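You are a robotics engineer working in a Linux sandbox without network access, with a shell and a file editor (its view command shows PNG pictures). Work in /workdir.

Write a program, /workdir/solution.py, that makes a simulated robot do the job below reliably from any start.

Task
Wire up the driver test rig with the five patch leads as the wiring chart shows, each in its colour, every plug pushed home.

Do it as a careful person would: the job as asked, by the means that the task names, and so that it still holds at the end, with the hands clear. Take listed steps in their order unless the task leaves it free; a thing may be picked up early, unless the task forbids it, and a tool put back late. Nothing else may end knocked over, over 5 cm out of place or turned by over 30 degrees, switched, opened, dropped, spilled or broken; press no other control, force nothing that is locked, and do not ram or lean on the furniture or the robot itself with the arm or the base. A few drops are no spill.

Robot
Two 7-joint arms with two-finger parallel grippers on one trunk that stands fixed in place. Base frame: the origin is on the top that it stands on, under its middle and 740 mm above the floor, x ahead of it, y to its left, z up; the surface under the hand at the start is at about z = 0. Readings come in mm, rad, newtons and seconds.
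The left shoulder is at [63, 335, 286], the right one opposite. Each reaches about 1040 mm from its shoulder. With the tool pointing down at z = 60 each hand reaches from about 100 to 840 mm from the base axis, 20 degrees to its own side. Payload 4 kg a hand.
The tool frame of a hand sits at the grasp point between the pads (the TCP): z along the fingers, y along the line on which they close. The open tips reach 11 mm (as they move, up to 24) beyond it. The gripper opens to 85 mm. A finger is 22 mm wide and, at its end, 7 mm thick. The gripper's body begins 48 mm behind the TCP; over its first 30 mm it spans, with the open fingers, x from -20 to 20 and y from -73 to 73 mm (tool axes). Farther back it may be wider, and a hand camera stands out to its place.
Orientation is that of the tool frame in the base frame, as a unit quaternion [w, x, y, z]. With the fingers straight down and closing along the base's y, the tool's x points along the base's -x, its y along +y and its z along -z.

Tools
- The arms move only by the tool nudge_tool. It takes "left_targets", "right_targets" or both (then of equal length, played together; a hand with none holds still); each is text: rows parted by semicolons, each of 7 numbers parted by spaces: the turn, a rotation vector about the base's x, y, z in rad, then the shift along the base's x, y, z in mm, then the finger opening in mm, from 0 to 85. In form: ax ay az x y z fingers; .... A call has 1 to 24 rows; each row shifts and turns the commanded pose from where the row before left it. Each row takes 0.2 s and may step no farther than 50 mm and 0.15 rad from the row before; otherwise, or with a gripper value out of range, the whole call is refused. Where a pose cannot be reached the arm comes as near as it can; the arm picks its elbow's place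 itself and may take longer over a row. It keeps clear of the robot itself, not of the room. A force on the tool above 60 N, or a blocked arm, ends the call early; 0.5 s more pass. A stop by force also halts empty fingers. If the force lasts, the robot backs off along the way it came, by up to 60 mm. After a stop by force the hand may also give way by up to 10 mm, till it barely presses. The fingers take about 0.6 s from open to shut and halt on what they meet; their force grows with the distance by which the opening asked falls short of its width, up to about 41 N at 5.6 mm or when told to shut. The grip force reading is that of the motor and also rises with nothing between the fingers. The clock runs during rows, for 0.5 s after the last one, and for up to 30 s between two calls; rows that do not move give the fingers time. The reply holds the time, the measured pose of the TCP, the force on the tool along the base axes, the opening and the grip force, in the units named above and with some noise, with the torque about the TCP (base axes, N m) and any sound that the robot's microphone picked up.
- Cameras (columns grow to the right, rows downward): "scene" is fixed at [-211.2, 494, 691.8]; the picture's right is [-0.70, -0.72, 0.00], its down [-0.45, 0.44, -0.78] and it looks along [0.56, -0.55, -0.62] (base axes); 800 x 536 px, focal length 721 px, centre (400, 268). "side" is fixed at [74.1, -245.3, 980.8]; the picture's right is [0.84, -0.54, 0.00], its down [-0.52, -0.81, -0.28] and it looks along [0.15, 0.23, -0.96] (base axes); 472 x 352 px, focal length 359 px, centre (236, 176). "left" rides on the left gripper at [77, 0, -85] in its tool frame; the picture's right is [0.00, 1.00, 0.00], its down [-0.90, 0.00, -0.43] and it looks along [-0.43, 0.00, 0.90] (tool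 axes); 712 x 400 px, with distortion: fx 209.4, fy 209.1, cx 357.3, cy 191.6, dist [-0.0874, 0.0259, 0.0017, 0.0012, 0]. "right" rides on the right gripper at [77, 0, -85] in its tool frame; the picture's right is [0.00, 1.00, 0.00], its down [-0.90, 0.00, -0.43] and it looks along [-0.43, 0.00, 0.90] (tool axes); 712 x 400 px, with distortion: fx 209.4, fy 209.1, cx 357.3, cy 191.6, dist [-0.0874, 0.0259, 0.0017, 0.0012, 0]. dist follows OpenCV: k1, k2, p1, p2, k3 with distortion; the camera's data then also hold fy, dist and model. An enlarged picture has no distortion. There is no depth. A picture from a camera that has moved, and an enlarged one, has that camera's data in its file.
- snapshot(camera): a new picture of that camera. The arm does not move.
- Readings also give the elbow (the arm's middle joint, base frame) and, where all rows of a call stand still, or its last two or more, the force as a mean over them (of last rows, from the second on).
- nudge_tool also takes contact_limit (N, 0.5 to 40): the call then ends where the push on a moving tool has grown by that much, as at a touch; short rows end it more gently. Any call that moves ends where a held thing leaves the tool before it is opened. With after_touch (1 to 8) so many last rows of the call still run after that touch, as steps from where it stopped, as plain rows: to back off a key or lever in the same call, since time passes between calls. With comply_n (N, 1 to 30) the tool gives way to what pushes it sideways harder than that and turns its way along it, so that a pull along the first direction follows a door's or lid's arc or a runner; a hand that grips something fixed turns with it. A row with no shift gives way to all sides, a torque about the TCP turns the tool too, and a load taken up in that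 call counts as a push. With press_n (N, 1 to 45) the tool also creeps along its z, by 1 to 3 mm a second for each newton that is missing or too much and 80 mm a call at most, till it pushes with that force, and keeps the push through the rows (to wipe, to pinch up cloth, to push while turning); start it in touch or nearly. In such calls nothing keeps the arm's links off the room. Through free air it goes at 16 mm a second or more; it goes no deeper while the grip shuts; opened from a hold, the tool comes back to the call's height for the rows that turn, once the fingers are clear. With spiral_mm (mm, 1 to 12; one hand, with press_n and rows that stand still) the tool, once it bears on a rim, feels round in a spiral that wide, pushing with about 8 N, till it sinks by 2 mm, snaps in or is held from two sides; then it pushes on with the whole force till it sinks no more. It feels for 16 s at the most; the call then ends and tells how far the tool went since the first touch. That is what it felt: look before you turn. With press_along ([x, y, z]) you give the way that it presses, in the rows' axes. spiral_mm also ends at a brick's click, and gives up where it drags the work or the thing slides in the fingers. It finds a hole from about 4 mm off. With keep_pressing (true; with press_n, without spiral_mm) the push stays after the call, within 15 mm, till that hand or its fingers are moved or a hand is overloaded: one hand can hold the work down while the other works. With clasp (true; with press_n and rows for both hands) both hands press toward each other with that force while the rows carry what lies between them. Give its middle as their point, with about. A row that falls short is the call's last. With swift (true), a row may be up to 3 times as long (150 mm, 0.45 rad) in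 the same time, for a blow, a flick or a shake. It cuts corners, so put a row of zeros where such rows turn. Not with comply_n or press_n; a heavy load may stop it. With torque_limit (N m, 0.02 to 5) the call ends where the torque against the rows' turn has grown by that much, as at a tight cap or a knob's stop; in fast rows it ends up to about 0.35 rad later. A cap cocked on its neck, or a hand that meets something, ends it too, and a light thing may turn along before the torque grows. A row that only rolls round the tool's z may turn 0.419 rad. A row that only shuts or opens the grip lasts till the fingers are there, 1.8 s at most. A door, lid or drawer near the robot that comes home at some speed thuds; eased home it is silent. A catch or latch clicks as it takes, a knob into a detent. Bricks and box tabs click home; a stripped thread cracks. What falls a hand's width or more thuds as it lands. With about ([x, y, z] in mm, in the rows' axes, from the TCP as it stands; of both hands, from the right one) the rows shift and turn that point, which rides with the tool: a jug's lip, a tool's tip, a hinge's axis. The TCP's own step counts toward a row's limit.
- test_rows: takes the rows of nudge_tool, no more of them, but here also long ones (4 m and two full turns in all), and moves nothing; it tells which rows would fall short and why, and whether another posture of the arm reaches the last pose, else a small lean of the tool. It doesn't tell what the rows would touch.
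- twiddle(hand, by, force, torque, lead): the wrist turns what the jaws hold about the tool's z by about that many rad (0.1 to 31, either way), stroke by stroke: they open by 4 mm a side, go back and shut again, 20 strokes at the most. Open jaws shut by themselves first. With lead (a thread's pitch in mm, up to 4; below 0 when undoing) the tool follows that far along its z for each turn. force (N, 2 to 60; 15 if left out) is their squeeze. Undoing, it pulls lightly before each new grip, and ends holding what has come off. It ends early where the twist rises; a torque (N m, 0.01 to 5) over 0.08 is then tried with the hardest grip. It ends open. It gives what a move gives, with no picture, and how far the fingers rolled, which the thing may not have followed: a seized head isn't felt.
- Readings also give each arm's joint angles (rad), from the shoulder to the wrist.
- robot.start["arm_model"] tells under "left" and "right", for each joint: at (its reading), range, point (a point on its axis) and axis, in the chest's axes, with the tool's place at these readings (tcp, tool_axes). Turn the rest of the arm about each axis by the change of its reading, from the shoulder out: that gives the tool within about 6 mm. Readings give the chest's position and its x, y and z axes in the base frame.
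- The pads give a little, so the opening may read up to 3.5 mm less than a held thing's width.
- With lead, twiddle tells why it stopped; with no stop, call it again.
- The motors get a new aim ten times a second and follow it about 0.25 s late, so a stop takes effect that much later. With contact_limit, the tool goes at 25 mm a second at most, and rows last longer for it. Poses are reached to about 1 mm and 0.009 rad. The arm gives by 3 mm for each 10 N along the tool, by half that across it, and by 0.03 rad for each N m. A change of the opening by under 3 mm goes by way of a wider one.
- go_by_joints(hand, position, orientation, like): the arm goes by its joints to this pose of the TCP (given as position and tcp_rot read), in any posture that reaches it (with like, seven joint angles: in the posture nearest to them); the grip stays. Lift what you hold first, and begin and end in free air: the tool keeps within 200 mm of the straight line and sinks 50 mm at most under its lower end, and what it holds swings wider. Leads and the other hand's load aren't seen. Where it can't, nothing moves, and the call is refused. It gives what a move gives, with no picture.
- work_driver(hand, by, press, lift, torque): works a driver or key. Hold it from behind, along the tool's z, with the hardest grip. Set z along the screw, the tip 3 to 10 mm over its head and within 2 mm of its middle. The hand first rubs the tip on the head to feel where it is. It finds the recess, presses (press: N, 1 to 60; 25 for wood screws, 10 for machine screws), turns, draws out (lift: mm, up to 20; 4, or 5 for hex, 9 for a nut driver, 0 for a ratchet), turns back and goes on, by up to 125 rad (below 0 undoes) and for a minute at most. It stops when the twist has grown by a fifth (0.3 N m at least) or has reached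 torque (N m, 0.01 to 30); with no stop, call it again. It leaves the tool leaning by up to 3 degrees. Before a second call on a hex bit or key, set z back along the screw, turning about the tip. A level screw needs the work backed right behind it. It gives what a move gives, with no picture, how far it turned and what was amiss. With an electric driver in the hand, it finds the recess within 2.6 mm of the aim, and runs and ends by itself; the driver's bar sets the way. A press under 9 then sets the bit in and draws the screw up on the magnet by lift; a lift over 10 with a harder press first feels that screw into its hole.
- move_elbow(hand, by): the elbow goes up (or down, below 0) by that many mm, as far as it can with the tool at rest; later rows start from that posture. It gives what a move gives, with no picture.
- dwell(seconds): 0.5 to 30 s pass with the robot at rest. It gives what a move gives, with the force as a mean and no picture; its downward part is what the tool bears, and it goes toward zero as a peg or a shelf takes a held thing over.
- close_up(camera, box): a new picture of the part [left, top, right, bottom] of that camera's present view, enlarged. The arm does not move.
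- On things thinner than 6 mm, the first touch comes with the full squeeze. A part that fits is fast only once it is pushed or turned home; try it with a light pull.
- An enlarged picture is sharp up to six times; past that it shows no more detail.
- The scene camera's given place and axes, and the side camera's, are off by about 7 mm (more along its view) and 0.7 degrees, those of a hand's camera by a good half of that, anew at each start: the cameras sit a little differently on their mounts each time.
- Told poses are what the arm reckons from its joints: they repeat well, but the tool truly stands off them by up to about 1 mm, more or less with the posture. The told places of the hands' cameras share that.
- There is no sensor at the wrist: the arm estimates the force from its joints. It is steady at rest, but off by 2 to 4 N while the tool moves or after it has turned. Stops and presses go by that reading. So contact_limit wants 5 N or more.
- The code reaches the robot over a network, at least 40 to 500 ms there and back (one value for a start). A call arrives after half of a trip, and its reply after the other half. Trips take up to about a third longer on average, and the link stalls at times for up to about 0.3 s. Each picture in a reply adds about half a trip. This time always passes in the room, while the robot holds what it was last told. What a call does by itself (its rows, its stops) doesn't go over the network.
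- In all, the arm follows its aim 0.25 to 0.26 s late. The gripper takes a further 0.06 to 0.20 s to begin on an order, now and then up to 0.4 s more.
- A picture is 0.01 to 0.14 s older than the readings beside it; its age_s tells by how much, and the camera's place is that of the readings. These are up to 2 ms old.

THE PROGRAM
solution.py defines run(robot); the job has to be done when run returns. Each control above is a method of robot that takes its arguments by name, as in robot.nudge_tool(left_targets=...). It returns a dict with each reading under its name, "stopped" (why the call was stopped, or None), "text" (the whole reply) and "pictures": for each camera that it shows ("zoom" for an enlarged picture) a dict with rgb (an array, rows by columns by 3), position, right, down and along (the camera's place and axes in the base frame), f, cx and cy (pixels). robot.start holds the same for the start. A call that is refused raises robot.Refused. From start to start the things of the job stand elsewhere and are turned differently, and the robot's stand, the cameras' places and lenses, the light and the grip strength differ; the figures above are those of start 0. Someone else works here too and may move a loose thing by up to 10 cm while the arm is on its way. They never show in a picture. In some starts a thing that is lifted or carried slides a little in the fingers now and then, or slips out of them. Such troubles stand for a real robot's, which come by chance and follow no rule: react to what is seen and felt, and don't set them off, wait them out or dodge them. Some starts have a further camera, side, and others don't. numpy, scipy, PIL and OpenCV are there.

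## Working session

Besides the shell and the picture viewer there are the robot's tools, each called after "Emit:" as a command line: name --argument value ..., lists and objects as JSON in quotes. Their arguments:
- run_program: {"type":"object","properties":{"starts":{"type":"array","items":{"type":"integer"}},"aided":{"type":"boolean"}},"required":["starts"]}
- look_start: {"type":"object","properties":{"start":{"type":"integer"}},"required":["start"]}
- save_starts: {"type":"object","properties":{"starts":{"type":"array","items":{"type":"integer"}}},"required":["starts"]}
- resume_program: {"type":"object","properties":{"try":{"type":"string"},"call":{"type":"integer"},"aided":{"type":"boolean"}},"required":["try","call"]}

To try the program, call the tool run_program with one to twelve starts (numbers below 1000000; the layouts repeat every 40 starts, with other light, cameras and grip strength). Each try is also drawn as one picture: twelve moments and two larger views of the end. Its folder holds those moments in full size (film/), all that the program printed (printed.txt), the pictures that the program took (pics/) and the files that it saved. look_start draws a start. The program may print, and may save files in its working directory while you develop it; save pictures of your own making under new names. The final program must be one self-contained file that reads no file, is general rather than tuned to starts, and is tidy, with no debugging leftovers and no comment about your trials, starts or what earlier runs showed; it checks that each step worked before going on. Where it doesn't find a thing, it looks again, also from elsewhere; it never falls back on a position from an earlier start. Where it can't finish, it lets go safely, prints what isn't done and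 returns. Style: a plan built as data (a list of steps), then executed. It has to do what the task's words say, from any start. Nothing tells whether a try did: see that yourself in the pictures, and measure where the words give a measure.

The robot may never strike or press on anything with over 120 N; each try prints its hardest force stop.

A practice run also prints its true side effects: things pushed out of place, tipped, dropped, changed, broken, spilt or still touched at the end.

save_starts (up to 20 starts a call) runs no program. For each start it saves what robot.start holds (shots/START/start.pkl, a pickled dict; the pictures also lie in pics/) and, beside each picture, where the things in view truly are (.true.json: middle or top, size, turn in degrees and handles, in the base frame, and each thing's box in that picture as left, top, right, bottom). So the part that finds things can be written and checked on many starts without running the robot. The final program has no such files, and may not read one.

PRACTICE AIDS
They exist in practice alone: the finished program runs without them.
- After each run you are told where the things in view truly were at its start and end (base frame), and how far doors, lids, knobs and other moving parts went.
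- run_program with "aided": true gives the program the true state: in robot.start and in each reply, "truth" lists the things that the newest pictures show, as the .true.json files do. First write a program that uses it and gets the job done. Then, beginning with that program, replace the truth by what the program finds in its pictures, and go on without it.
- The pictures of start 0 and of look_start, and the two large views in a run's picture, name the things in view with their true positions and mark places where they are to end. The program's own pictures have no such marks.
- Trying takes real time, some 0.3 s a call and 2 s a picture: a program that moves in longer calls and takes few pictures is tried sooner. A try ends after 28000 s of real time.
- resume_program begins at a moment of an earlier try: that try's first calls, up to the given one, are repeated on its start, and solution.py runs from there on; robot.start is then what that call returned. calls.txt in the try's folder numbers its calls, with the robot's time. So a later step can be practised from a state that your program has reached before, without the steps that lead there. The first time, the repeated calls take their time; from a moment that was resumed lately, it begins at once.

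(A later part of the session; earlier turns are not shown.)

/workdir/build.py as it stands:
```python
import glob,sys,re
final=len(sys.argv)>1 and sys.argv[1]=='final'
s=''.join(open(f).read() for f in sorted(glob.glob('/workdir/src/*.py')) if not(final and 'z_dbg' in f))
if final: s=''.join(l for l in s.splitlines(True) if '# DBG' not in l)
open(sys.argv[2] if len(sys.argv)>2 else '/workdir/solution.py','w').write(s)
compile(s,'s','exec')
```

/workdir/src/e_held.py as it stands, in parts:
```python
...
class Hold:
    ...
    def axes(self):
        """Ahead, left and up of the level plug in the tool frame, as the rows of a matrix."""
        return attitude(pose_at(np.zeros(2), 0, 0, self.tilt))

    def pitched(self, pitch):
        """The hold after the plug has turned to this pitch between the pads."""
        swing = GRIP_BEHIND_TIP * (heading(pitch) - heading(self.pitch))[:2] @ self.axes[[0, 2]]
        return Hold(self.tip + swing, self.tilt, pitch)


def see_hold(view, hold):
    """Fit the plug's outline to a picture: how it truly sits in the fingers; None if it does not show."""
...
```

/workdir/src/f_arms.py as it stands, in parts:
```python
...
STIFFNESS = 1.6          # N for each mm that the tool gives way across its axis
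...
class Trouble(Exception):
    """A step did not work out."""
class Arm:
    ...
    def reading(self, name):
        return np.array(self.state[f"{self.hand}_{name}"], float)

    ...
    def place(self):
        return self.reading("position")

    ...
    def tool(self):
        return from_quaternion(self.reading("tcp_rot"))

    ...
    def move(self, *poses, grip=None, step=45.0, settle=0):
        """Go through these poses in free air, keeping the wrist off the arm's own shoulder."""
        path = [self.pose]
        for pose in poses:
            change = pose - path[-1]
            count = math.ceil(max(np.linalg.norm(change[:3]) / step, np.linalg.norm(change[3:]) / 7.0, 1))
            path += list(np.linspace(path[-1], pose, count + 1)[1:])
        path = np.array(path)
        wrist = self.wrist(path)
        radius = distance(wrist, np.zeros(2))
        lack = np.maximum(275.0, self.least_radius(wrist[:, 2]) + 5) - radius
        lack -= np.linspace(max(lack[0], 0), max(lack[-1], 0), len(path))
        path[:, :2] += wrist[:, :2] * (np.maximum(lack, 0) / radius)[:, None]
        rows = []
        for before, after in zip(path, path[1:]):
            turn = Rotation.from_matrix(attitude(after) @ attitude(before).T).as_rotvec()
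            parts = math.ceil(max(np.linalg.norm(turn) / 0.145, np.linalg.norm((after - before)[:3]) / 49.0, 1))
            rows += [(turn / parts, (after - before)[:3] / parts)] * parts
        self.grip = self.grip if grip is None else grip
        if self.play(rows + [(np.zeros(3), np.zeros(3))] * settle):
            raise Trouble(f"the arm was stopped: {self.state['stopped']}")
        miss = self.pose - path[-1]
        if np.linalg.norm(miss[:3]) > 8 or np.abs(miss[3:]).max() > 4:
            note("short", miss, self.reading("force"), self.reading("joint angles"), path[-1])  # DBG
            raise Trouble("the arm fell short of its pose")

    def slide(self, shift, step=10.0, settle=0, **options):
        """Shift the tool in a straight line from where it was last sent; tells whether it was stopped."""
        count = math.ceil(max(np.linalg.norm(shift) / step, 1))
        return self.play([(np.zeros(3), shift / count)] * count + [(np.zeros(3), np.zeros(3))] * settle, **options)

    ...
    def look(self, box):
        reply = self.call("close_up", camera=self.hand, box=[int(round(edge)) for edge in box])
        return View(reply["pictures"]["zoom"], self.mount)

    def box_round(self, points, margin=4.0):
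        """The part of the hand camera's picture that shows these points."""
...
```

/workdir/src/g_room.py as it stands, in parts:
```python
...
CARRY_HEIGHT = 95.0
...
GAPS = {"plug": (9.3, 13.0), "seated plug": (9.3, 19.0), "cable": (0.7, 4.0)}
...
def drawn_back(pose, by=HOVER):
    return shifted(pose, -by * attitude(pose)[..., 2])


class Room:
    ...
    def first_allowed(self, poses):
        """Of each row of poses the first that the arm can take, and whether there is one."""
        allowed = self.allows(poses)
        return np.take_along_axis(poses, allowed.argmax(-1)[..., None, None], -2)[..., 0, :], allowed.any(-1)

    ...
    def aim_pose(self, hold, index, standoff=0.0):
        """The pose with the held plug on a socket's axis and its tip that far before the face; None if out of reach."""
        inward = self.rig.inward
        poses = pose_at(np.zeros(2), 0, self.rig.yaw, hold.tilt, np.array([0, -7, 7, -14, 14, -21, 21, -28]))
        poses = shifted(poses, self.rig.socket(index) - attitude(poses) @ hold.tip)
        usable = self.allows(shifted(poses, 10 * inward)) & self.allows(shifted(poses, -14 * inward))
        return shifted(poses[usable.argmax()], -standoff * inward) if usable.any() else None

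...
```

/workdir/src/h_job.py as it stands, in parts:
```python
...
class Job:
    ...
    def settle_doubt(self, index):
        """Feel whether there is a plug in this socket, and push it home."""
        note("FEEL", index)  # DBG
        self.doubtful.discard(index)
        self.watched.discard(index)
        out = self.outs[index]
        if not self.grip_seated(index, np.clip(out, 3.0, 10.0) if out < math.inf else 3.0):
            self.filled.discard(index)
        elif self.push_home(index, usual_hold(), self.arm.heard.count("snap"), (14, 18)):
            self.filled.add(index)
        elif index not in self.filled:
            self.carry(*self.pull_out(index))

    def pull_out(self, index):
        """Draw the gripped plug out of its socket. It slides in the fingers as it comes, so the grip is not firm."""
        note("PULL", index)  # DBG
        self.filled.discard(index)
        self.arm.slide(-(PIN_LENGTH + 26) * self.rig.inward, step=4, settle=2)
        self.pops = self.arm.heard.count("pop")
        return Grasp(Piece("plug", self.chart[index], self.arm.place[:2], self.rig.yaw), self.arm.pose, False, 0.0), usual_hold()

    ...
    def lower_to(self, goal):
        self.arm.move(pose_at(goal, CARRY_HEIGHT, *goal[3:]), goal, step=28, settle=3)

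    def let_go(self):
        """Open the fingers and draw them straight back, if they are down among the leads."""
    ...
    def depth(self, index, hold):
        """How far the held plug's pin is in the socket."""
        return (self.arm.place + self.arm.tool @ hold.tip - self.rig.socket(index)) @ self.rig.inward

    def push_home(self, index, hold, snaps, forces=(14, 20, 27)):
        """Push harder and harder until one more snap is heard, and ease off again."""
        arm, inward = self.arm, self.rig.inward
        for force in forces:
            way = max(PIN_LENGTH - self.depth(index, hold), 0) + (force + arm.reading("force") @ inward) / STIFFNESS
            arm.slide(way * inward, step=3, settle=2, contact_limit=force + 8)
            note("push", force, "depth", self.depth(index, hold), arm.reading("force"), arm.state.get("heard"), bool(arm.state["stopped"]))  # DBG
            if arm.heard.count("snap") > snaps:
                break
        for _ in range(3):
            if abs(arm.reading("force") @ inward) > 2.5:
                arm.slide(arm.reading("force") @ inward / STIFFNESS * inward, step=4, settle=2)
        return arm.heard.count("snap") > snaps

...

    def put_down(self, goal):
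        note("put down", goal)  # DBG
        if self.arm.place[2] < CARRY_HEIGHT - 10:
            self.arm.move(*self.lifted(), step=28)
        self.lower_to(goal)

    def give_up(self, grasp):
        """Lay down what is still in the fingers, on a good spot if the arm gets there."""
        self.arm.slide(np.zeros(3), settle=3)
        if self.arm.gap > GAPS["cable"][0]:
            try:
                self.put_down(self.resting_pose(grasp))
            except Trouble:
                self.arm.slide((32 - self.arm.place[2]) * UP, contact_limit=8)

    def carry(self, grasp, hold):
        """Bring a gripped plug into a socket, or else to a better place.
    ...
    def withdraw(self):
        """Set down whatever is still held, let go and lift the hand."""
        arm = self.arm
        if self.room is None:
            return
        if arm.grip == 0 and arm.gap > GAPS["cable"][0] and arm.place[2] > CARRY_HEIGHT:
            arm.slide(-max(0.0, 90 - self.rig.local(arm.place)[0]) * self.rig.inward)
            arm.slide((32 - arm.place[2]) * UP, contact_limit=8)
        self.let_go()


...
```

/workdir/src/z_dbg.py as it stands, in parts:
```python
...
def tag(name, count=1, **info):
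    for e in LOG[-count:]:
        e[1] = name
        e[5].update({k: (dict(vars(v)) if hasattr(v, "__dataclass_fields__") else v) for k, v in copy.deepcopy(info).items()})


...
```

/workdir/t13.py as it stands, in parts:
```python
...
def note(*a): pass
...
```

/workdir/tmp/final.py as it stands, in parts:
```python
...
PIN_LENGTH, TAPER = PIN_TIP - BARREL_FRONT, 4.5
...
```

```bash
cd /workdir; cp -r src old/src_013; python3 - <<'E'
p='src/h_job.py';s=open(p).read()
a=s.index('    def push_home(');b=s.index('    def put_down(')
s=s[:a]+'''    def holds_plug(self):
        return self.arm.grip == 0 and self.arm.gap > GAPS["plug"][0]

    def give_way(self):
        """A shift across the socket's axis that eases the sideways load on the plug."""
        force, inward = self.arm.reading("force"), self.rig.inward
        return (force - (force @ inward) * inward) / (2.5 * STIFFNESS)

    def push_home(self, index, hold, snaps, forces=(14, 20, 27)):
        """Push harder and harder until one more snap is heard, then a little further, and ease off again."""
        arm, inward, aside = self.arm, self.rig.inward, np.zeros(3)
        for force in forces:
            if not self.holds_plug():
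                break
            way = max(PIN_LENGTH - self.depth(index, hold), 0) + (force + arm.reading("force") @ inward) / STIFFNESS
            arm.slide(way * inward + aside, step=3, settle=2, contact_limit=force + 8)
            note("push", force, "depth", self.depth(index, hold), arm.reading("force"), arm.state.get("heard"), bool(arm.state["stopped"]), "gap", arm.gap)  # DBG
            aside = self.give_way()
            if arm.heard.count("snap") > snaps:
                arm.slide(3 * inward + aside, step=2, settle=2)
                note("last", self.depth(index, hold), arm.reading("force"), "gap", arm.gap)  # DBG
                break
        for _ in range(3):
            if abs(arm.reading("force") @ inward) > 2.5:
                arm.slide(arm.reading("force") @ inward / STIFFNESS * inward, step=4, settle=2)
        return arm.heard.count("snap") > snaps

    def check_hold(self, hold):
        """See how the plug sits in the fingers now. One that sits askew is better gripped anew, if that may help."""
        arm = self.arm
        if not self.holds_plug():
            raise Trouble("the plug has slipped out of the fingers")
        view = arm.look(arm.box_round(arm.place + np.array([(42, 0, 22), (-52, 0, 22), (-40, 0, 5)]) @ arm.tool.T))
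        tag("aim", 1, hold=hold, rig=self.rig, shift=arm.mount.shift, turn=arm.mount.turn)  # DBG
        seen = see_hold(view, hold) or hold
        sunk = (hold.tip - seen.pitched(0.0).tip) @ hold.axes[2]
        if (abs(seen.pitch) > 13 or sunk > 3.6) and len(self.tried) < 3:
            raise Trouble("the plug has shifted in the fingers")
        return seen

    def enter(self, index, hold, rise):
        """Put the pin's tip into the socket, and lever a plug that has pitched in the fingers straighter there."""
        arm, inward = self.arm, self.rig.inward
        near = self.room.aim_pose(hold, index, 5.0)
        if near is None:
            raise Trouble("the plug has slid too far in the fingers")
        arm.move(drawn_back(near, rise), step=8, settle=3)
        arm.slide(14 * inward, step=3, contact_limit=12)
        note("enter", index, "rise", rise, "roll", near[5], "depth", self.depth(index, hold), arm.reading("force"), "gap", arm.gap)  # DBG
        if abs(hold.pitch) > 6 and self.depth(index, hold) > 1.5:
            straighter = hold.pitched(math.copysign(3.0, hold.pitch))
            arm.slide(arm.tool @ (hold.tip - straighter.tip), step=2, settle=2)
            hold = straighter
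            note("lever", self.depth(index, hold), arm.reading("force"), "gap", arm.gap)  # DBG
            arm.slide(max(9 - self.depth(index, hold), 1) * inward, step=3, contact_limit=10)
            note("levered", self.depth(index, hold), arm.reading("force"), "gap", arm.gap)  # DBG
        return hold

    def plug_into(self, index, gripped):
        """Bring the plug before its socket, feel the pin in and push until the plug snaps home."""
        arm, inward, snaps = self.arm, self.rig.inward, self.arm.heard.count("snap")
        self.lower_to(self.room.first_allowed(np.array([self.room.aim_pose(gripped, index, by) for by in (45, 30, 14)]))[0])
        self.watched.add(index)
        for rise in (1.0, 3.5, -1.5, 6.0, -4.0):
            hold = self.enter(index, self.check_hold(gripped), rise)
            if self.depth(index, hold) > 3.5:
                break
            arm.slide(-(self.depth(index, hold) + 14) * inward, settle=3)
        else:
            raise Trouble("the pin missed the socket")
        if not self.push_home(index, hold, snaps):
            if self.holds_plug():
                self.pull_out(index)
            else:
                self.let_go()
            raise Trouble("the plug did not snap home")
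        self.filled.add(index)
        self.tried = []

'''+s[b:]
s=s.replace('''        self.arm.slide(np.zeros(3), settle=3)
        if self.arm.gap > GAPS["cable"][0]:
''','''        self.arm.slide(np.zeros(3), settle=3)
        if self.holds_something():
''')
s=s.replace('''        if arm.grip == 0 and arm.gap > GAPS["cable"][0] and arm.place[2] > CARRY_HEIGHT:''','''        if self.holds_something() and arm.place[2] > CARRY_HEIGHT:''')
s=s.replace('''    def holds_plug(self):
        return self.arm.grip == 0 and self.arm.gap > GAPS["plug"][0]
''','''    def holds_plug(self):
        return self.arm.grip == 0 and self.arm.gap > GAPS["plug"][0]

    def holds_something(self):
        return self.arm.grip == 0 and self.arm.gap > GAPS["cable"][0]
''')
s=s.replace('''        elif index not in self.filled:
            self.carry(*self.pull_out(index))
''','''        elif index not in self.filled and self.holds_plug():
            self.carry(*self.pull_out(index))
''')
open(p,'w').write(s)
p='src/f_arms.py';s=open(p).read()
s=s.replace('''raise Trouble(f"the arm was stopped: {self.state['stopped']}")''','''note("stopped", self.state["stopped"])  # DBG
            raise Trouble("the arm was stopped on its way")''')
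open(p,'w').write(s)
E
grep -h "TROUBLE\|holding" runs/01[23]*/notes.txt | cut -c1-260
```

```text
139 t283 TROUBLE the fingers did not close on the plug alone
149 t302 TROUBLE the plug is not where it was seen
157 t322 TROUBLE the plug is not where it was seen
101 t161 holding the plug did not snap home 11.2 [367.2 -27.6 53.2 -0.1 3.1 0. ]
104 t168 TROUBLE the plug did not snap home
156 t277 holding the plug did not snap home 11.2 [366.3 -75.6 51.8 0.1 3.2 -0. ]
159 t284 TROUBLE the plug did not snap home
266 t474 TROUBLE the fingers landed on something
118 t200 holding the plug did not snap home 11.3 [377.5 -78.6 63. 0.1 3. -0.5]
121 t207 TROUBLE the plug did not snap home
244 t422 holding the arm was stopped: stopped in row 3 (left hand): the held thing left the tool; the commanded pose is now the measured one 0.00 [238.2 344.2 44.8 78.8 36. 15.1]
245 t424 TROUBLE the arm was stopped: stopped in row 3 (left hand): the held thing left the tool; the commanded pose is now the measured one
258 t446 holding the arm was stopped: stopped in row 3 (left hand): the held thing left the tool; the commanded pose is now the measured one 0.00 [237. 339.8 48.4 78.4 35.8 15.2]
259 t448 TROUBLE the arm was stopped: stopped in row 3 (left hand): the held thing left the tool; the commanded pose is now the measured one
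272 t470 holding the arm was stopped: stopped in row 3 (left hand): the held thing left the tool; the commanded pose is now the measured one 0.00 [234.8 340.8 45.8 76.9 35.8 14.9]
273 t471 TROUBLE the arm was stopped: stopped in row 3 (left hand): the held thing left the tool; the commanded pose is now the measured one
280 t481 TROUBLE no part of it can be gripped
284 t485 TROUBLE no part of it can be gripped
288 t488 TROUBLE no part of it can be gripped
292 t492 TROUBLE no part of it can be gripped
296 t496 TROUBLE no part of it can be gripped
306 t513 holding the arm was stopped: stopped in row 3 (left hand): the held thing left the tool; the commanded pose is now the measured one 0.00 [234.9 341.5 45.2 78.4 36.1 14.8]
307 t514 TROUBLE the arm was stopped: stopped in row 3 (left hand): the held thing left the tool; the commanded pose is now the measured one
320 t536 holding the arm was stopped: stopped in row 3 (left hand): the held thing left the tool; the commanded pose is now the measured one 0.00 [232.9 339.4 48.3 79.5 35.8 15. ]
321 t538 TROUBLE the arm was stopped: stopped in row 3 (left hand): the held thing left the tool; the commanded pose is now the measured one
334 t560 holding the arm was stopped: stopped in row 3 (left hand): the held thing left the tool; the commanded pose is now the measured one 0.00 [233.2 342.5 44.8 79.7 35.6 14.9]
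335 t561 TROUBLE the arm was stopped: stopped in row 3 (left hand): the held thing left the tool; the commanded pose is now the measured one
342 t571 TROUBLE no part of it can be gripped
346 t575 TROUBLE no part of it can be gripped
350 t579 TROUBLE no part of it can be gripped
354 t582 TROUBLE no part of it can be gripped
358 t586 TROUBLE no part of it can be gripped
368 t602 holding the arm was stopped: stopped in row 3 (left hand): the held thing left the tool; the commanded pose is now the measured one 0.00 [233.6 343.4 45.1 79.8 35.7 14.9]
369 t604 TROUBLE the arm was stopped: stopped in row 3 (left hand): the held thing left the tool; the commanded pose is now the measured one
382 t626 holding the arm was stopped: stopped in row 3 (left hand): the held thing left the tool; the commanded pose is now the measured one 0.00 [233.1 341.5 44.7 78.6 35.7 14.7]
383 t628 TROUBLE the arm was stopped: stopped in row 3 (left hand): the held thing left the tool; the commanded pose is now the measured one
396 t650 holding the arm was stopped: stopped in row 3 (left hand): the held thing left the tool; the commanded pose is now the measured one 0.00 [232.1 341.4 45.2 79.6 35.6 15.1]
397 t651 TROUBLE the arm was stopped: stopped in row 3 (left hand): the held thing left the tool; the commanded pose is now the measured one
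404 t661 TROUBLE no part of it can be gripped
408 t665 TROUBLE no part of it can be gripped
412 t669 TROUBLE no part of it can be gripped
416 t673 TROUBLE no part of it can be gripped
420 t677 TROUBLE no part of it can be gripped
192 t353 TROUBLE the fingers did not close on the plug alone
204 t374 TROUBLE the fingers did not close on the plug alone
216 t395 TROUBLE the fingers did not close on the plug alone
223 t404 TROUBLE no part of it can be gripped
227 t409 TROUBLE no part of it can be gripped
231 t413 TROUBLE no part of it can be gripped
235 t417 TROUBLE no part of it can be gripped
239 t422 TROUBLE no part of it can be gripped
248 t437 TROUBLE the fingers did not close on the plug alone
260 t458 TROUBLE the fingers did not close on the plug alone
272 t479 TROUBLE the fingers did not close on the plug alone
279 t488 TROUBLE no part of it can be gripped
283 t492 TROUBLE no part of it can be gripped
287 t497 TROUBLE no part of it can be gripped
291 t501 TROUBLE no part of it can be gripped
295 t506 TROUBLE no part of it can be gripped
304 t521 TROUBLE the fingers did not close on the plug alone
316 t542 TROUBLE the fingers did not close on the plug alone
328 t562 TROUBLE the fingers did not close on the plug alone
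335 t572 TROUBLE no part of it can be gripped
339 t576 TROUBLE no part of it can be gripped
343 t580 TROUBLE no part of it can be gripped
347 t584 TROUBLE no part of it can be gripped
351 t588 TROUBLE no part of it can be gripped
89 t151 TROUBLE the fingers did not close on the plug alone
101 t173 TROUBLE the fingers did not close on the plug alone
209 t364 TROUBLE the plug is not where it was seen
215 t372 TROUBLE the plug is not where it was seen
221 t380 TROUBLE the plug is not where it was seen
227 t389 TROUBLE the plug is not where it was seen
233 t398 TROUBLE the plug is not where it was seen
273 t470 holding the plug did not snap home 11.0 [377.9 -24.9 59.8 -0. 3.4 -0.2]
276 t476 TROUBLE the plug did not snap home
316 t528 holding the pin missed the socket 12.2 [395.4 -25.3 48.6 -0.1 3. 0.1]
319 t534 TROUBLE the pin missed the socket
417 t692 holding the pin missed the socket 11.0 [396. -25. 49.2 0.2 3. 0.2]
420 t698 TROUBLE the pin missed the socket
128 t246 holding the plug did not snap home 0.00 [331.9 -26.3 61.9 0.1 3.6 0.3]
129 t248 TROUBLE the plug did not snap home
269 t516 holding the arm was stopped: stopped in row 1 (left hand): the held thing left the tool; the commanded pose is now the measured one 0.00 [171.9 -27.6 95.7 151.3 3.2 -0. ]
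270 t518 TROUBLE the arm was stopped: stopped in row 1 (left hand): the held thing left the tool; the commanded pose is now the measured one
72 t134 holding the plug did not snap home 0.00 [321.2 230.2 58. 0.1 3.1 -0. ]
73 t135 TROUBLE the plug did not snap home
```

```bash
cd /workdir; python3 build.py && python3 build.py final tmp/final.py && echo ok
```

```text
ok
```

Emit:
run_program --starts '[16,17,19,20,21,27,28,29,30,32,33,34]' --aided true

```text
start 16: the program ran to its end; ended at 498 s after 236 calls; force stops 0; side effects: none; picture: runs/014_start16/film.png
truly, at the start (base frame, mm): red patch lead middle [271.0, 185.0, 2.0]; red banana plug middle [300.0, 296.0, 6.0], turned -25.0 degrees; red banana plug middle [338.0, 278.0, 6.0], turned -25.0 degrees; yellow patch lead middle [140.0, -145.0, 2.0]; yellow banana plug middle [117.0, -33.0, 6.0], turned 1.0 degrees; yellow banana plug middle [159.0, -33.0, 6.0], turned 1.0 degrees; black patch lead middle [225.0, -437.0, 2.0]; black banana plug middle [254.0, -326.0, 6.0], turned -25.0 degrees; black banana plug middle [292.0, -344.0, 6.0], turned -25.0 degrees; blue patch lead middle [345.0, 17.0, 2.0]; blue banana plug middle [289.0, 115.0, 6.0], turned 23.0 degrees; blue banana plug middle [327.0, 131.0, 6.0], turned 23.0 degrees; green patch lead middle [294.0, -299.0, 2.0]; green banana plug middle [283.0, -233.0, 6.0], turned 9.0 degrees; green banana plug middle [324.0, -227.0, 6.0], turned 9.0 degrees; wiring chart middle [599.0, -60.0, 133.0], turned -90.0 degrees
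truly, at the end (base frame, mm): red patch lead middle [336.0, 185.0, 13.0]; red banana plug middle [372.0, 101.0, 36.0], turned -90.0 degrees; red banana plug middle [372.0, 231.0, 36.0], turned -90.0 degrees; yellow patch lead middle [274.0, 70.0, 33.0]; yellow banana plug middle [372.0, 179.0, 36.0], turned -90.0 degrees; yellow banana plug middle [372.0, -26.0, 36.0], turned -90.0 degrees; black patch lead middle [278.0, 8.0, 24.0]; black banana plug middle [372.0, -75.0, 36.0], turned -90.0 degrees; black banana plug middle [372.0, 49.0, 36.0], turned 90.0 degrees; blue patch lead middle [277.0, -193.0, 18.0]; blue banana plug middle [372.0, -253.0, 36.0], turned -91.0 degrees; blue banana plug middle [372.0, -129.0, 36.0], turned -90.0 degrees; green patch lead middle [356.0, -217.0, 19.0]; green banana plug middle [372.0, -305.0, 36.0], turned -90.0 degrees; green banana plug middle [372.0, -178.0, 36.0], turned -89.0 degrees; wiring chart middle [599.0, -60.0, 133.0], turned -90.0 degrees
10 []
All five leads are wired.

start 17: the program ran to its end; ended at 385 s after 227 calls; force stops 0; side effects: none; picture: runs/014_start17/film.png
truly, at the start (base frame, mm): red patch lead middle [263.0, 114.0, 2.0]; red banana plug middle [199.0, 209.0, 6.0], turned 23.0 degrees; red banana plug middle [238.0, 226.0, 6.0], turned 23.0 degrees; yellow patch lead middle [212.0, -156.0, 2.0]; yellow banana plug middle [156.0, -56.0, 6.0], turned 19.0 degrees; yellow banana plug middle [196.0, -42.0, 6.0], turned 19.0 degrees; black patch lead middle [287.0, -371.0, 3.0]; black banana plug middle [215.0, -282.0, 6.0], turned 29.0 degrees; black banana plug middle [253.0, -262.0, 6.0], turned 24.0 degrees; blue patch lead middle [342.0, -24.0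, 2.0]; blue banana plug middle [310.0, 86.0, 6.0], turned 6.0 degrees; blue banana plug middle [352.0, 90.0, 6.0], turned 6.0 degrees; green patch lead middle [312.0, -276.0, 2.0]; green banana plug middle [337.0, -165.0, 6.0], turned -23.0 degrees; green banana plug middle [376.0, -181.0, 6.0], turned -23.0 degrees; wiring chart middle [649.0, -60.0, 133.0], turned -90.0 degrees
truly, at the end (base frame, mm): red patch lead middle [316.0, 165.0, 17.0]; red banana plug middle [422.0, 231.0, 36.0], turned -90.0 degrees; red banana plug middle [422.0, 101.0, 36.0], turned -90.0 degrees; yellow patch lead middle [324.0, 74.0, 21.0]; yellow banana plug middle [422.0, 179.0, 36.0], turned -89.0 degrees; yellow banana plug middle [423.0, -26.0, 36.0], turned -90.0 degrees; black patch lead middle [315.0, -18.0, 19.0]; black banana plug middle [422.0, 49.0, 36.0], turned -90.0 degrees; black banana plug middle [422.0, -75.0, 36.0], turned -90.0 degrees; blue patch lead middle [315.0, -200.0, 22.0]; blue banana plug middle [423.0, -129.0, 36.0], turned -90.0 degrees; blue banana plug middle [423.0, -253.0, 36.0], turned -90.0 degrees; green patch lead middle [326.0, -234.0, 22.0]; green banana plug middle [423.0, -305.0, 36.0], turned -90.0 degrees; green banana plug middle [423.0, -178.0, 36.0], turned 90.0 degrees; wiring chart middle [649.0, -60.0, 133.0], turned -90.0 degrees
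10 []
All five leads are wired.

start 19: the program ran to its end; ended at 518 s after 251 calls; force stops 0; side effects: none; picture: runs/014_start19/film.png
truly, at the start (base frame, mm): red patch lead middle [249.0, 225.0, 2.0]; red banana plug middle [232.0, 335.0, 6.0], turned 6.0 degrees; red banana plug middle [274.0, 339.0, 6.0], turned 6.0 degrees; yellow patch lead middle [223.0, -111.0, 2.0]; yellow banana plug middle [143.0, -26.0, 6.0], turned 17.0 degrees; yellow banana plug middle [183.0, -13.0, 6.0], turned 17.0 degrees; black patch lead middle [234.0, -286.0, 2.0]; black banana plug middle [194.0, -179.0, 6.0], turned 10.0 degrees; black banana plug middle [236.0, -172.0, 6.0], turned 10.0 degrees; blue patch lead middle [273.0, 116.0, 2.0]; blue banana plug middle [289.0, 230.0, 6.0], turned -18.0 degrees; blue banana plug middle [329.0, 217.0, 6.0], turned -18.0 degrees; green patch lead middle [377.0, -227.0, 2.0]; green banana plug middle [353.0, -115.0, 6.0], turned 1.0 degrees; green banana plug middle [395.0, -114.0, 6.0], turned 1.0 degrees; wiring chart middle [643.0, -18.0, 133.0], turned -91.0 degrees
truly, at the end (base frame, mm): red patch lead middle [358.0, 224.0, 15.0]; red banana plug middle [422.0, 281.0, 36.0], turned -89.0 degrees; red banana plug middle [422.0, 151.0, 36.0], turned -90.0 degrees; yellow patch lead middle [327.0, 119.0, 18.0]; yellow banana plug middle [422.0, 229.0, 36.0], turned -90.0 degrees; yellow banana plug middle [422.0, 24.0, 36.0], turned -88.0 degrees; black patch lead middle [316.0, 33.0, 17.0]; black banana plug middle [422.0, 99.0, 36.0], turned -91.0 degrees; black banana plug middle [423.0, -25.0, 36.0], turned -90.0 degrees; blue patch lead middle [315.0, -142.0, 18.0]; blue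 banana plug middle [422.0, -79.0, 36.0], turned -91.0 degrees; blue banana plug middle [422.0, -203.0, 36.0], turned -88.0 degrees; green patch lead middle [326.0, -193.0, 18.0]; green banana plug middle [423.0, -255.0, 36.0], turned -90.0 degrees; green banana plug middle [423.0, -128.0, 36.0], turned -90.0 degrees; wiring chart middle [643.0, -18.0, 133.0], turned -91.0 degrees
10 []
All five leads are wired.

start 20: the program ran to its end; ended at 446 s after 231 calls; force stops 0; side effects: none; picture: runs/014_start20/film.png
truly, at the start (base frame, mm): red patch lead middle [288.0, 205.0, 2.0]; red banana plug middle [224.0, 300.0, 6.0], turned 23.0 degrees; red banana plug middle [263.0, 317.0, 6.0], turned 23.0 degrees; yellow patch lead middle [203.0, -63.0, 2.0]; yellow banana plug middle [228.0, 48.0, 6.0], turned -23.0 degrees; yellow banana plug middle [267.0, 32.0, 6.0], turned -23.0 degrees; black patch lead middle [235.0, -288.0, 2.0]; black banana plug middle [242.0, -174.0, 6.0], turned -14.0 degrees; black banana plug middle [282.0, -184.0, 6.0], turned -14.0 degrees; blue patch lead middle [316.0, 95.0, 3.0]; blue banana plug middle [342.0, 209.0, 6.0], turned -31.0 degrees; blue banana plug middle [378.0, 187.0, 6.0], turned -31.0 degrees; green patch lead middle [384.0, -185.0, 2.0]; green banana plug middle [368.0, -71.0, 6.0], turned -3.0 degrees; green banana plug middle [410.0, -73.0, 6.0], turned -3.0 degrees; wiring chart middle [649.0, -10.0, 133.0], turned -90.0 degrees
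truly, at the end (base frame, mm): red patch lead middle [316.0, 210.0, 17.0]; red banana plug middle [422.0, 281.0, 36.0], turned -90.0 degrees; red banana plug middle [422.0, 151.0, 36.0], turned -89.0 degrees; yellow patch lead middle [342.0, 126.0, 19.0]; yellow banana plug middle [422.0, 24.0, 36.0], turned -89.0 degrees; yellow banana plug middle [422.0, 229.0, 36.0], turned -89.0 degrees; black patch lead middle [327.0, 35.0, 16.0]; black banana plug middle [422.0, -25.0, 36.0], turned -90.0 degrees; black banana plug middle [422.0, 99.0, 36.0], turned -90.0 degrees; blue patch lead middle [326.0, -141.0, 19.0]; blue banana plug middle [423.0, -203.0, 36.0], turned -90.0 degrees; blue banana plug middle [423.0, -79.0, 36.0], turned -90.0 degrees; green patch lead middle [386.0, -173.0, 15.0]; green banana plug middle [423.0, -255.0, 36.0], turned -90.0 degrees; green banana plug middle [423.0, -128.0, 36.0], turned -91.0 degrees; wiring chart middle [649.0, -10.0, 133.0], turned -90.0 degrees
10 []
All five leads are wired.

start 21: the program ran to its end; ended at 477 s after 230 calls; force stops 0; side effects: none; picture: runs/014_start21/film.png
truly, at the start (base frame, mm): red patch lead middle [266.0, 230.0, 2.0]; red banana plug middle [226.0, 337.0, 6.0], turned 10.0 degrees; red banana plug middle [267.0, 345.0, 6.0], turned 10.0 degrees; yellow patch lead middle [258.0, -10.0, 2.0]; yellow banana plug middle [205.0, 90.0, 6.0], turned 22.0 degrees; yellow banana plug middle [244.0, 105.0, 6.0], turned 22.0 degrees; black patch lead middle [238.0, -379.0, 2.0]; black banana plug middle [270.0, -270.0, 6.0], turned -27.0 degrees; black banana plug middle [308.0, -289.0, 6.0], turned -27.0 degrees; blue patch lead middle [354.0, 122.0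, 2.0]; blue banana plug middle [314.0, 229.0, 6.0], turned 10.0 degrees; blue banana plug middle [355.0, 236.0, 6.0], turned 10.0 degrees; green patch lead middle [335.0, -149.0, 2.0]; green banana plug middle [308.0, -38.0, 6.0], turned 3.0 degrees; green banana plug middle [350.0, -36.0, 6.0], turned 3.0 degrees; wiring chart middle [649.0, -10.0, 133.0], turned -90.0 degrees
truly, at the end (base frame, mm): red patch lead middle [328.0, 219.0, 29.0]; red banana plug middle [422.0, 281.0, 36.0], turned -91.0 degrees; red banana plug middle [422.0, 151.0, 36.0], turned -90.0 degrees; yellow patch lead middle [342.0, 125.0, 22.0]; yellow banana plug middle [422.0, 24.0, 36.0], turned -90.0 degrees; yellow banana plug middle [422.0, 229.0, 36.0], turned -90.0 degrees; black patch lead middle [327.0, 35.0, 18.0]; black banana plug middle [423.0, -25.0, 36.0], turned -90.0 degrees; black banana plug middle [422.0, 99.0, 36.0], turned -90.0 degrees; blue patch lead middle [315.0, -142.0, 19.0]; blue banana plug middle [423.0, -79.0, 36.0], turned -90.0 degrees; blue banana plug middle [423.0, -203.0, 36.0], turned -90.0 degrees; green patch lead middle [315.0, -191.0, 18.0]; green banana plug middle [423.0, -128.0, 36.0], turned -90.0 degrees; green banana plug middle [423.0, -255.0, 36.0], turned -90.0 degrees; wiring chart middle [649.0, -10.0, 133.0], turned -90.0 degrees
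10 []
All five leads are wired.

start 27: the program ran to its end; ended at 439 s after 233 calls; force stops 0; side effects: none; picture: runs/014_start27/film.png
truly, at the start (base frame, mm): red patch lead middle [270.0, 134.0, 2.0]; red banana plug middle [230.0, 242.0, 6.0], turned 9.0 degrees; red banana plug middle [272.0, 249.0, 6.0], turned 9.0 degrees; yellow patch lead middle [243.0, -34.0, 2.0]; yellow banana plug middle [174.0, 57.0, 6.0], turned 27.0 degrees; yellow banana plug middle [212.0, 76.0, 6.0], turned 27.0 degrees; black patch lead middle [208.0, -276.0, 2.0]; black banana plug middle [215.0, -162.0, 6.0], turned -14.0 degrees; black banana plug middle [256.0, -172.0, 6.0], turned -14.0 degrees; blue patch lead middle [346.0, 132.0, 2.0]; blue banana plug middle [355.0, 246.0, 6.0], turned -15.0 degrees; blue banana plug middle [396.0, 235.0, 6.0], turned -15.0 degrees; green patch lead middle [369.0, -143.0, 2.0]; green banana plug middle [360.0, -29.0, 6.0], turned -6.0 degrees; green banana plug middle [402.0, -34.0, 6.0], turned -6.0 degrees; wiring chart middle [649.0, -10.0, 133.0], turned -90.0 degrees
truly, at the end (base frame, mm): red patch lead middle [316.0, 212.0, 16.0]; red banana plug middle [422.0, 281.0, 36.0], turned -88.0 degrees; red banana plug middle [422.0, 151.0, 36.0], turned -89.0 degrees; yellow patch lead middle [324.0, 121.0, 23.0]; yellow banana plug middle [422.0, 229.0, 36.0], turned -90.0 degrees; yellow banana plug middle [422.0, 24.0, 36.0], turned -90.0 degrees; black patch lead middle [328.0, 43.0, 31.0]; black banana plug middle [422.0, -25.0, 36.0], turned -90.0 degrees; black banana plug middle [422.0, 99.0, 36.0], turned -90.0 degrees; blue patch lead middle [321.0, -136.0, 25.0]; blue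 banana plug middle [423.0, -203.0, 36.0], turned -89.0 degrees; blue banana plug middle [423.0, -79.0, 36.0], turned 90.0 degrees; green patch lead middle [322.0, -188.0, 25.0]; green banana plug middle [423.0, -255.0, 36.0], turned -90.0 degrees; green banana plug middle [423.0, -128.0, 36.0], turned 90.0 degrees; wiring chart middle [649.0, -10.0, 133.0], turned -90.0 degrees
10 []
All five leads are wired.

start 28: the program ran to its end; ended at 432 s after 232 calls; force stops 0; side effects: none; picture: runs/014_start28/film.png
truly, at the start (base frame, mm): red patch lead middle [310.0, 218.0, 2.0]; red banana plug middle [279.0, 318.0, 6.0], turned 23.0 degrees; red banana plug middle [318.0, 335.0, 6.0], turned 23.0 degrees; yellow patch lead middle [234.0, -14.0, 2.0]; yellow banana plug middle [236.0, 102.0, 6.0], turned -16.0 degrees; yellow banana plug middle [276.0, 91.0, 6.0], turned -16.0 degrees; black patch lead middle [187.0, -161.0, 2.0]; black banana plug middle [148.0, -53.0, 6.0], turned 9.0 degrees; black banana plug middle [189.0, -46.0, 6.0], turned 9.0 degrees; blue patch lead middle [343.0, 135.0, 2.0]; blue banana plug middle [358.0, 249.0, 6.0], turned -18.0 degrees; blue banana plug middle [398.0, 236.0, 6.0], turned -18.0 degrees; green patch lead middle [326.0, -293.0, 2.0]; green banana plug middle [338.0, -179.0, 6.0], turned -17.0 degrees; green banana plug middle [378.0, -191.0, 6.0], turned -17.0 degrees; wiring chart middle [649.0, -10.0, 133.0], turned -90.0 degrees
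truly, at the end (base frame, mm): red patch lead middle [359.0, 225.0, 15.0]; red banana plug middle [422.0, 281.0, 36.0], turned -88.0 degrees; red banana plug middle [422.0, 151.0, 36.0], turned -89.0 degrees; yellow patch lead middle [334.0, 137.0, 22.0]; yellow banana plug middle [422.0, 24.0, 36.0], turned -90.0 degrees; yellow banana plug middle [422.0, 229.0, 36.0], turned 90.0 degrees; black patch lead middle [316.0, 34.0, 17.0]; black banana plug middle [422.0, 99.0, 36.0], turned -89.0 degrees; black banana plug middle [422.0, -25.0, 36.0], turned -89.0 degrees; blue patch lead middle [322.0, -138.0, 24.0]; blue banana plug middle [423.0, -203.0, 36.0], turned -90.0 degrees; blue banana plug middle [423.0, -79.0, 36.0], turned 90.0 degrees; green patch lead middle [327.0, -194.0, 18.0]; green banana plug middle [423.0, -255.0, 36.0], turned -89.0 degrees; green banana plug middle [423.0, -128.0, 36.0], turned -89.0 degrees; wiring chart middle [649.0, -10.0, 133.0], turned -90.0 degrees
10 []
All five leads are wired.

start 29: the program ran to its end; ended at 404 s after 232 calls; force stops 0; side effects: none; picture: runs/014_start29/film.png
truly, at the start (base frame, mm): red patch lead middle [158.0, 115.0, 2.0]; red banana plug middle [166.0, 229.0, 6.0], turned -14.0 degrees; red banana plug middle [206.0, 219.0, 6.0], turned -14.0 degrees; yellow patch lead middle [114.0, -131.0, 2.0]; yellow banana plug middle [167.0, -29.0, 6.0], turned -38.0 degrees; yellow banana plug middle [200.0, -55.0, 6.0], turned -38.0 degrees; black patch lead middle [224.0, -249.0, 2.0]; black banana plug middle [163.0, -152.0, 6.0], turned 21.0 degrees; black banana plug middle [202.0, -136.0, 6.0], turned 21.0 degrees; blue patch lead middle [375.0, 172.0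, 2.0]; blue banana plug middle [334.0, 279.0, 6.0], turned 11.0 degrees; blue banana plug middle [375.0, 287.0, 6.0], turned 11.0 degrees; green patch lead middle [335.0, -247.0, 2.0]; green banana plug middle [331.0, -132.0, 6.0], turned -9.0 degrees; green banana plug middle [373.0, -139.0, 6.0], turned -9.0 degrees; wiring chart middle [645.0, -13.0, 133.0], turned -91.0 degrees
truly, at the end (base frame, mm): red patch lead middle [358.0, 222.0, 15.0]; red banana plug middle [422.0, 281.0, 36.0], turned -90.0 degrees; red banana plug middle [422.0, 151.0, 36.0], turned -89.0 degrees; yellow patch lead middle [325.0, 125.0, 18.0]; yellow banana plug middle [422.0, 229.0, 36.0], turned -89.0 degrees; yellow banana plug middle [422.0, 24.0, 36.0], turned -90.0 degrees; black patch lead middle [327.0, 35.0, 17.0]; black banana plug middle [422.0, -25.0, 36.0], turned -90.0 degrees; black banana plug middle [422.0, 99.0, 36.0], turned -90.0 degrees; blue patch lead middle [325.0, -140.0, 21.0]; blue banana plug middle [422.0, -203.0, 36.0], turned -90.0 degrees; blue banana plug middle [422.0, -79.0, 36.0], turned 90.0 degrees; green patch lead middle [326.0, -193.0, 19.0]; green banana plug middle [422.0, -255.0, 36.0], turned -90.0 degrees; green banana plug middle [422.0, -128.0, 36.0], turned -88.0 degrees; wiring chart middle [645.0, -13.0, 133.0], turned -91.0 degrees
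10 []
All five leads are wired.

start 30: the program ran to its end; ended at 438 s after 254 calls; force stops 0; side effects: none; picture: runs/014_start30/film.png
truly, at the start (base frame, mm): red patch lead middle [200.0, 65.0, 2.0]; red banana plug middle [131.0, 157.0, 6.0], turned 26.0 degrees; red banana plug middle [169.0, 175.0, 6.0], turned 26.0 degrees; yellow patch lead middle [319.0, -120.0, 3.0]; yellow banana plug middle [335.0, -16.0, 6.0], turned -3.0 degrees; yellow banana plug middle [377.0, -18.0, 6.0], turned -3.0 degrees; black patch lead middle [237.0, -385.0, 2.0]; black banana plug middle [212.0, -273.0, 6.0], turned 2.0 degrees; black banana plug middle [254.0, -271.0, 6.0], turned 2.0 degrees; blue patch lead middle [353.0, -5.0, 2.0]; blue banana plug middle [362.0, 88.0, 6.0], turned 11.0 degrees; blue banana plug middle [404.0, 96.0, 6.0], turned 11.0 degrees; green patch lead middle [315.0, -239.0, 2.0]; green banana plug middle [340.0, -125.0, 6.0], turned -28.0 degrees; green banana plug middle [377.0, -145.0, 6.0], turned -28.0 degrees; wiring chart middle [649.0, -110.0, 133.0], turned -90.0 degrees
truly, at the end (base frame, mm): red patch lead middle [385.0, 135.0, 15.0]; red banana plug middle [422.0, 51.0, 36.0], turned -89.0 degrees; red banana plug middle [422.0, 181.0, 36.0], turned -89.0 degrees; yellow patch lead middle [375.0, 25.0, 26.0]; yellow banana plug middle [422.0, -76.0, 36.0], turned -89.0 degrees; yellow banana plug middle [422.0, 129.0, 36.0], turned 91.0 degrees; black patch lead middle [331.0, -49.0, 33.0]; black banana plug middle [422.0, -125.0, 36.0], turned -89.0 degrees; black banana plug middle [422.0, -1.0, 36.0], turned 90.0 degrees; blue patch lead middle [326.0, -241.0, 26.0]; blue banana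 plug middle [422.0, -179.0, 36.0], turned -88.0 degrees; blue banana plug middle [421.0, -303.0, 36.0], turned 91.0 degrees; green patch lead middle [316.0, -298.0, 18.0]; green banana plug middle [423.0, -228.0, 36.0], turned -90.0 degrees; green banana plug middle [422.0, -355.0, 36.0], turned -89.0 degrees; wiring chart middle [649.0, -110.0, 133.0], turned -90.0 degrees
The blue lead: the plug is not where it was seen.
10 []
All five leads are wired.

start 32: the program ran to its end; ended at 491 s after 244 calls; force stops 0; side effects: none; picture: runs/014_start32/film.png
truly, at the start (base frame, mm): red patch lead middle [121.0, 103.0, 2.0]; red banana plug middle [135.0, 216.0, 6.0], turned -18.0 degrees; red banana plug middle [175.0, 203.0, 6.0], turned -18.0 degrees; yellow patch lead middle [213.0, -43.0, 2.0]; yellow banana plug middle [232.0, 71.0, 6.0], turned -20.0 degrees; yellow banana plug middle [271.0, 56.0, 6.0], turned -20.0 degrees; black patch lead middle [231.0, -252.0, 2.0]; black banana plug middle [213.0, -139.0, 6.0], turned -2.0 degrees; black banana plug middle [255.0, -140.0, 6.0], turned -2.0 degrees; blue patch lead middle [340.0, 114.0, 2.0]; blue banana plug middle [291.0, 217.0, 6.0], turned 14.0 degrees; blue banana plug middle [332.0, 228.0, 6.0], turned 14.0 degrees; green patch lead middle [377.0, -191.0, 2.0]; green banana plug middle [334.0, -85.0, 6.0], turned 11.0 degrees; green banana plug middle [375.0, -77.0, 6.0], turned 11.0 degrees; wiring chart middle [649.0, -10.0, 133.0], turned -90.0 degrees
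truly, at the end (base frame, mm): red patch lead middle [340.0, 235.0, 18.0]; red banana plug middle [422.0, 151.0, 36.0], turned -90.0 degrees; red banana plug middle [422.0, 281.0, 36.0], turned 92.0 degrees; yellow patch lead middle [345.0, 127.0, 18.0]; yellow banana plug middle [422.0, 24.0, 36.0], turned -90.0 degrees; yellow banana plug middle [422.0, 229.0, 36.0], turned -89.0 degrees; black patch lead middle [386.0, 58.0, 14.0]; black banana plug middle [422.0, -25.0, 36.0], turned -90.0 degrees; black banana plug middle [422.0, 99.0, 36.0], turned -90.0 degrees; blue patch lead middle [315.0, -141.0, 18.0]; blue banana plug middle [422.0, -79.0, 36.0], turned -91.0 degrees; blue banana plug middle [423.0, -203.0, 36.0], turned -90.0 degrees; green patch lead middle [326.0, -191.0, 21.0]; green banana plug middle [423.0, -255.0, 36.0], turned -90.0 degrees; green banana plug middle [423.0, -128.0, 36.0], turned 91.0 degrees; wiring chart middle [649.0, -10.0, 133.0], turned -90.0 degrees
10 []
All five leads are wired.

start 33: the program ran to its end; ended at 547 s after 270 calls; force stops 0; side effects: none; picture: runs/014_start33/film.png
truly, at the start (base frame, mm): red patch lead middle [200.0, 133.0, 2.0]; red banana plug middle [138.0, 230.0, 6.0], turned 22.0 degrees; red banana plug middle [177.0, 246.0, 6.0], turned 22.0 degrees; yellow patch lead middle [167.0, -73.0, 2.0]; yellow banana plug middle [181.0, 40.0, 6.0], turned -18.0 degrees; yellow banana plug middle [221.0, 28.0, 6.0], turned -18.0 degrees; black patch lead middle [271.0, -276.0, 2.0]; black banana plug middle [236.0, -167.0, 6.0], turned 7.0 degrees; black banana plug middle [278.0, -162.0, 6.0], turned 7.0 degrees; blue patch lead middle [398.0, 134.0, 2.0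]; blue banana plug middle [344.0, 233.0, 6.0], turned 22.0 degrees; blue banana plug middle [383.0, 249.0, 6.0], turned 22.0 degrees; green patch lead middle [327.0, -164.0, 2.0]; green banana plug middle [291.0, -56.0, 6.0], turned 8.0 degrees; green banana plug middle [332.0, -50.0, 6.0], turned 8.0 degrees; wiring chart middle [650.0, -25.0, 133.0], turned -90.0 degrees
truly, at the end (base frame, mm): red patch lead middle [369.0, 221.0, 23.0]; red banana plug middle [422.0, 281.0, 36.0], turned -90.0 degrees; red banana plug middle [422.0, 151.0, 36.0], turned 91.0 degrees; yellow patch lead middle [326.0, 127.0, 17.0]; yellow banana plug middle [422.0, 229.0, 36.0], turned -89.0 degrees; yellow banana plug middle [422.0, 25.0, 36.0], turned -90.0 degrees; black patch lead middle [327.0, 35.0, 17.0]; black banana plug middle [422.0, -25.0, 36.0], turned -90.0 degrees; black banana plug middle [422.0, 99.0, 36.0], turned -89.0 degrees; blue patch lead middle [382.0, -131.0, 19.0]; blue banana plug middle [422.0, -203.0, 36.0], turned -89.0 degrees; blue banana plug middle [423.0, -79.0, 36.0], turned -91.0 degrees; green patch lead middle [328.0, -191.0, 17.0]; green banana plug middle [422.0, -255.0, 36.0], turned -89.0 degrees; green banana plug middle [423.0, -128.0, 36.0], turned -90.0 degrees; wiring chart middle [650.0, -25.0, 133.0], turned -90.0 degrees
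The red lead: the arm was stopped on its way.
10 []
All five leads are wired.

start 34: the program ran to its end; ended at 568 s after 301 calls; force stops 0; side effects: none; picture: runs/014_start34/film.png
truly, at the start (base frame, mm): red patch lead middle [162.0, 155.0, 2.0]; red banana plug middle [196.0, 265.0, 6.0], turned -28.0 degrees; red banana plug middle [233.0, 245.0, 6.0], turned -28.0 degrees; yellow patch lead middle [247.0, -51.0, 2.0]; yellow banana plug middle [185.0, 44.0, 6.0], turned 25.0 degrees; yellow banana plug middle [198.0, 49.0, 6.0], turned 37.0 degrees; black patch lead middle [278.0, -257.0, 2.0]; black banana plug middle [232.0, -152.0, 6.0], turned 13.0 degrees; black banana plug middle [272.0, -143.0, 6.0], turned 14.0 degrees; blue patch lead middle [300.0, 38.0, 2.0]; blue banana plug middle [336.0, 146.0, 6.0], turned -30.0 degrees; blue banana plug middle [373.0, 126.0, 6.0], turned -30.0 degrees; green patch lead middle [394.0, -232.0, 2.0]; green banana plug middle [335.0, -135.0, 6.0], turned 24.0 degrees; green banana plug middle [373.0, -118.0, 6.0], turned 24.0 degrees; wiring chart middle [649.0, -10.0, 133.0], turned -90.0 degrees
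truly, at the end (base frame, mm): red patch lead middle [341.0, 225.0, 17.0]; red banana plug middle [422.0, 151.0, 36.0], turned -90.0 degrees; red banana plug middle [422.0, 281.0, 36.0], turned -95.0 degrees; yellow patch lead middle [325.0, 127.0, 19.0]; yellow banana plug middle [422.0, 229.0, 36.0], turned -91.0 degrees; yellow banana plug middle [422.0, 24.0, 36.0], turned 90.0 degrees; black patch lead middle [327.0, 36.0, 17.0]; black banana plug middle [422.0, -25.0, 36.0], turned -90.0 degrees; black banana plug middle [422.0, 99.0, 36.0], turned -90.0 degrees; blue patch lead middle [325.0, -136.0, 20.0]; blue banana plug middle [423.0, -203.0, 36.0], turned -90.0 degrees; blue banana plug middle [423.0, -79.0, 36.0], turned 89.0 degrees; green patch lead middle [386.0, -170.0, 14.0]; green banana plug middle [423.0, -255.0, 36.0], turned -90.0 degrees; green banana plug middle [423.0, -128.0, 36.0], turned -90.0 degrees; wiring chart middle [649.0, -10.0, 133.0], turned -90.0 degrees
The red lead: the plug has shifted in the fingers.
The red lead: the plug has shifted in the fingers.
10 []
All five leads are wired.
```

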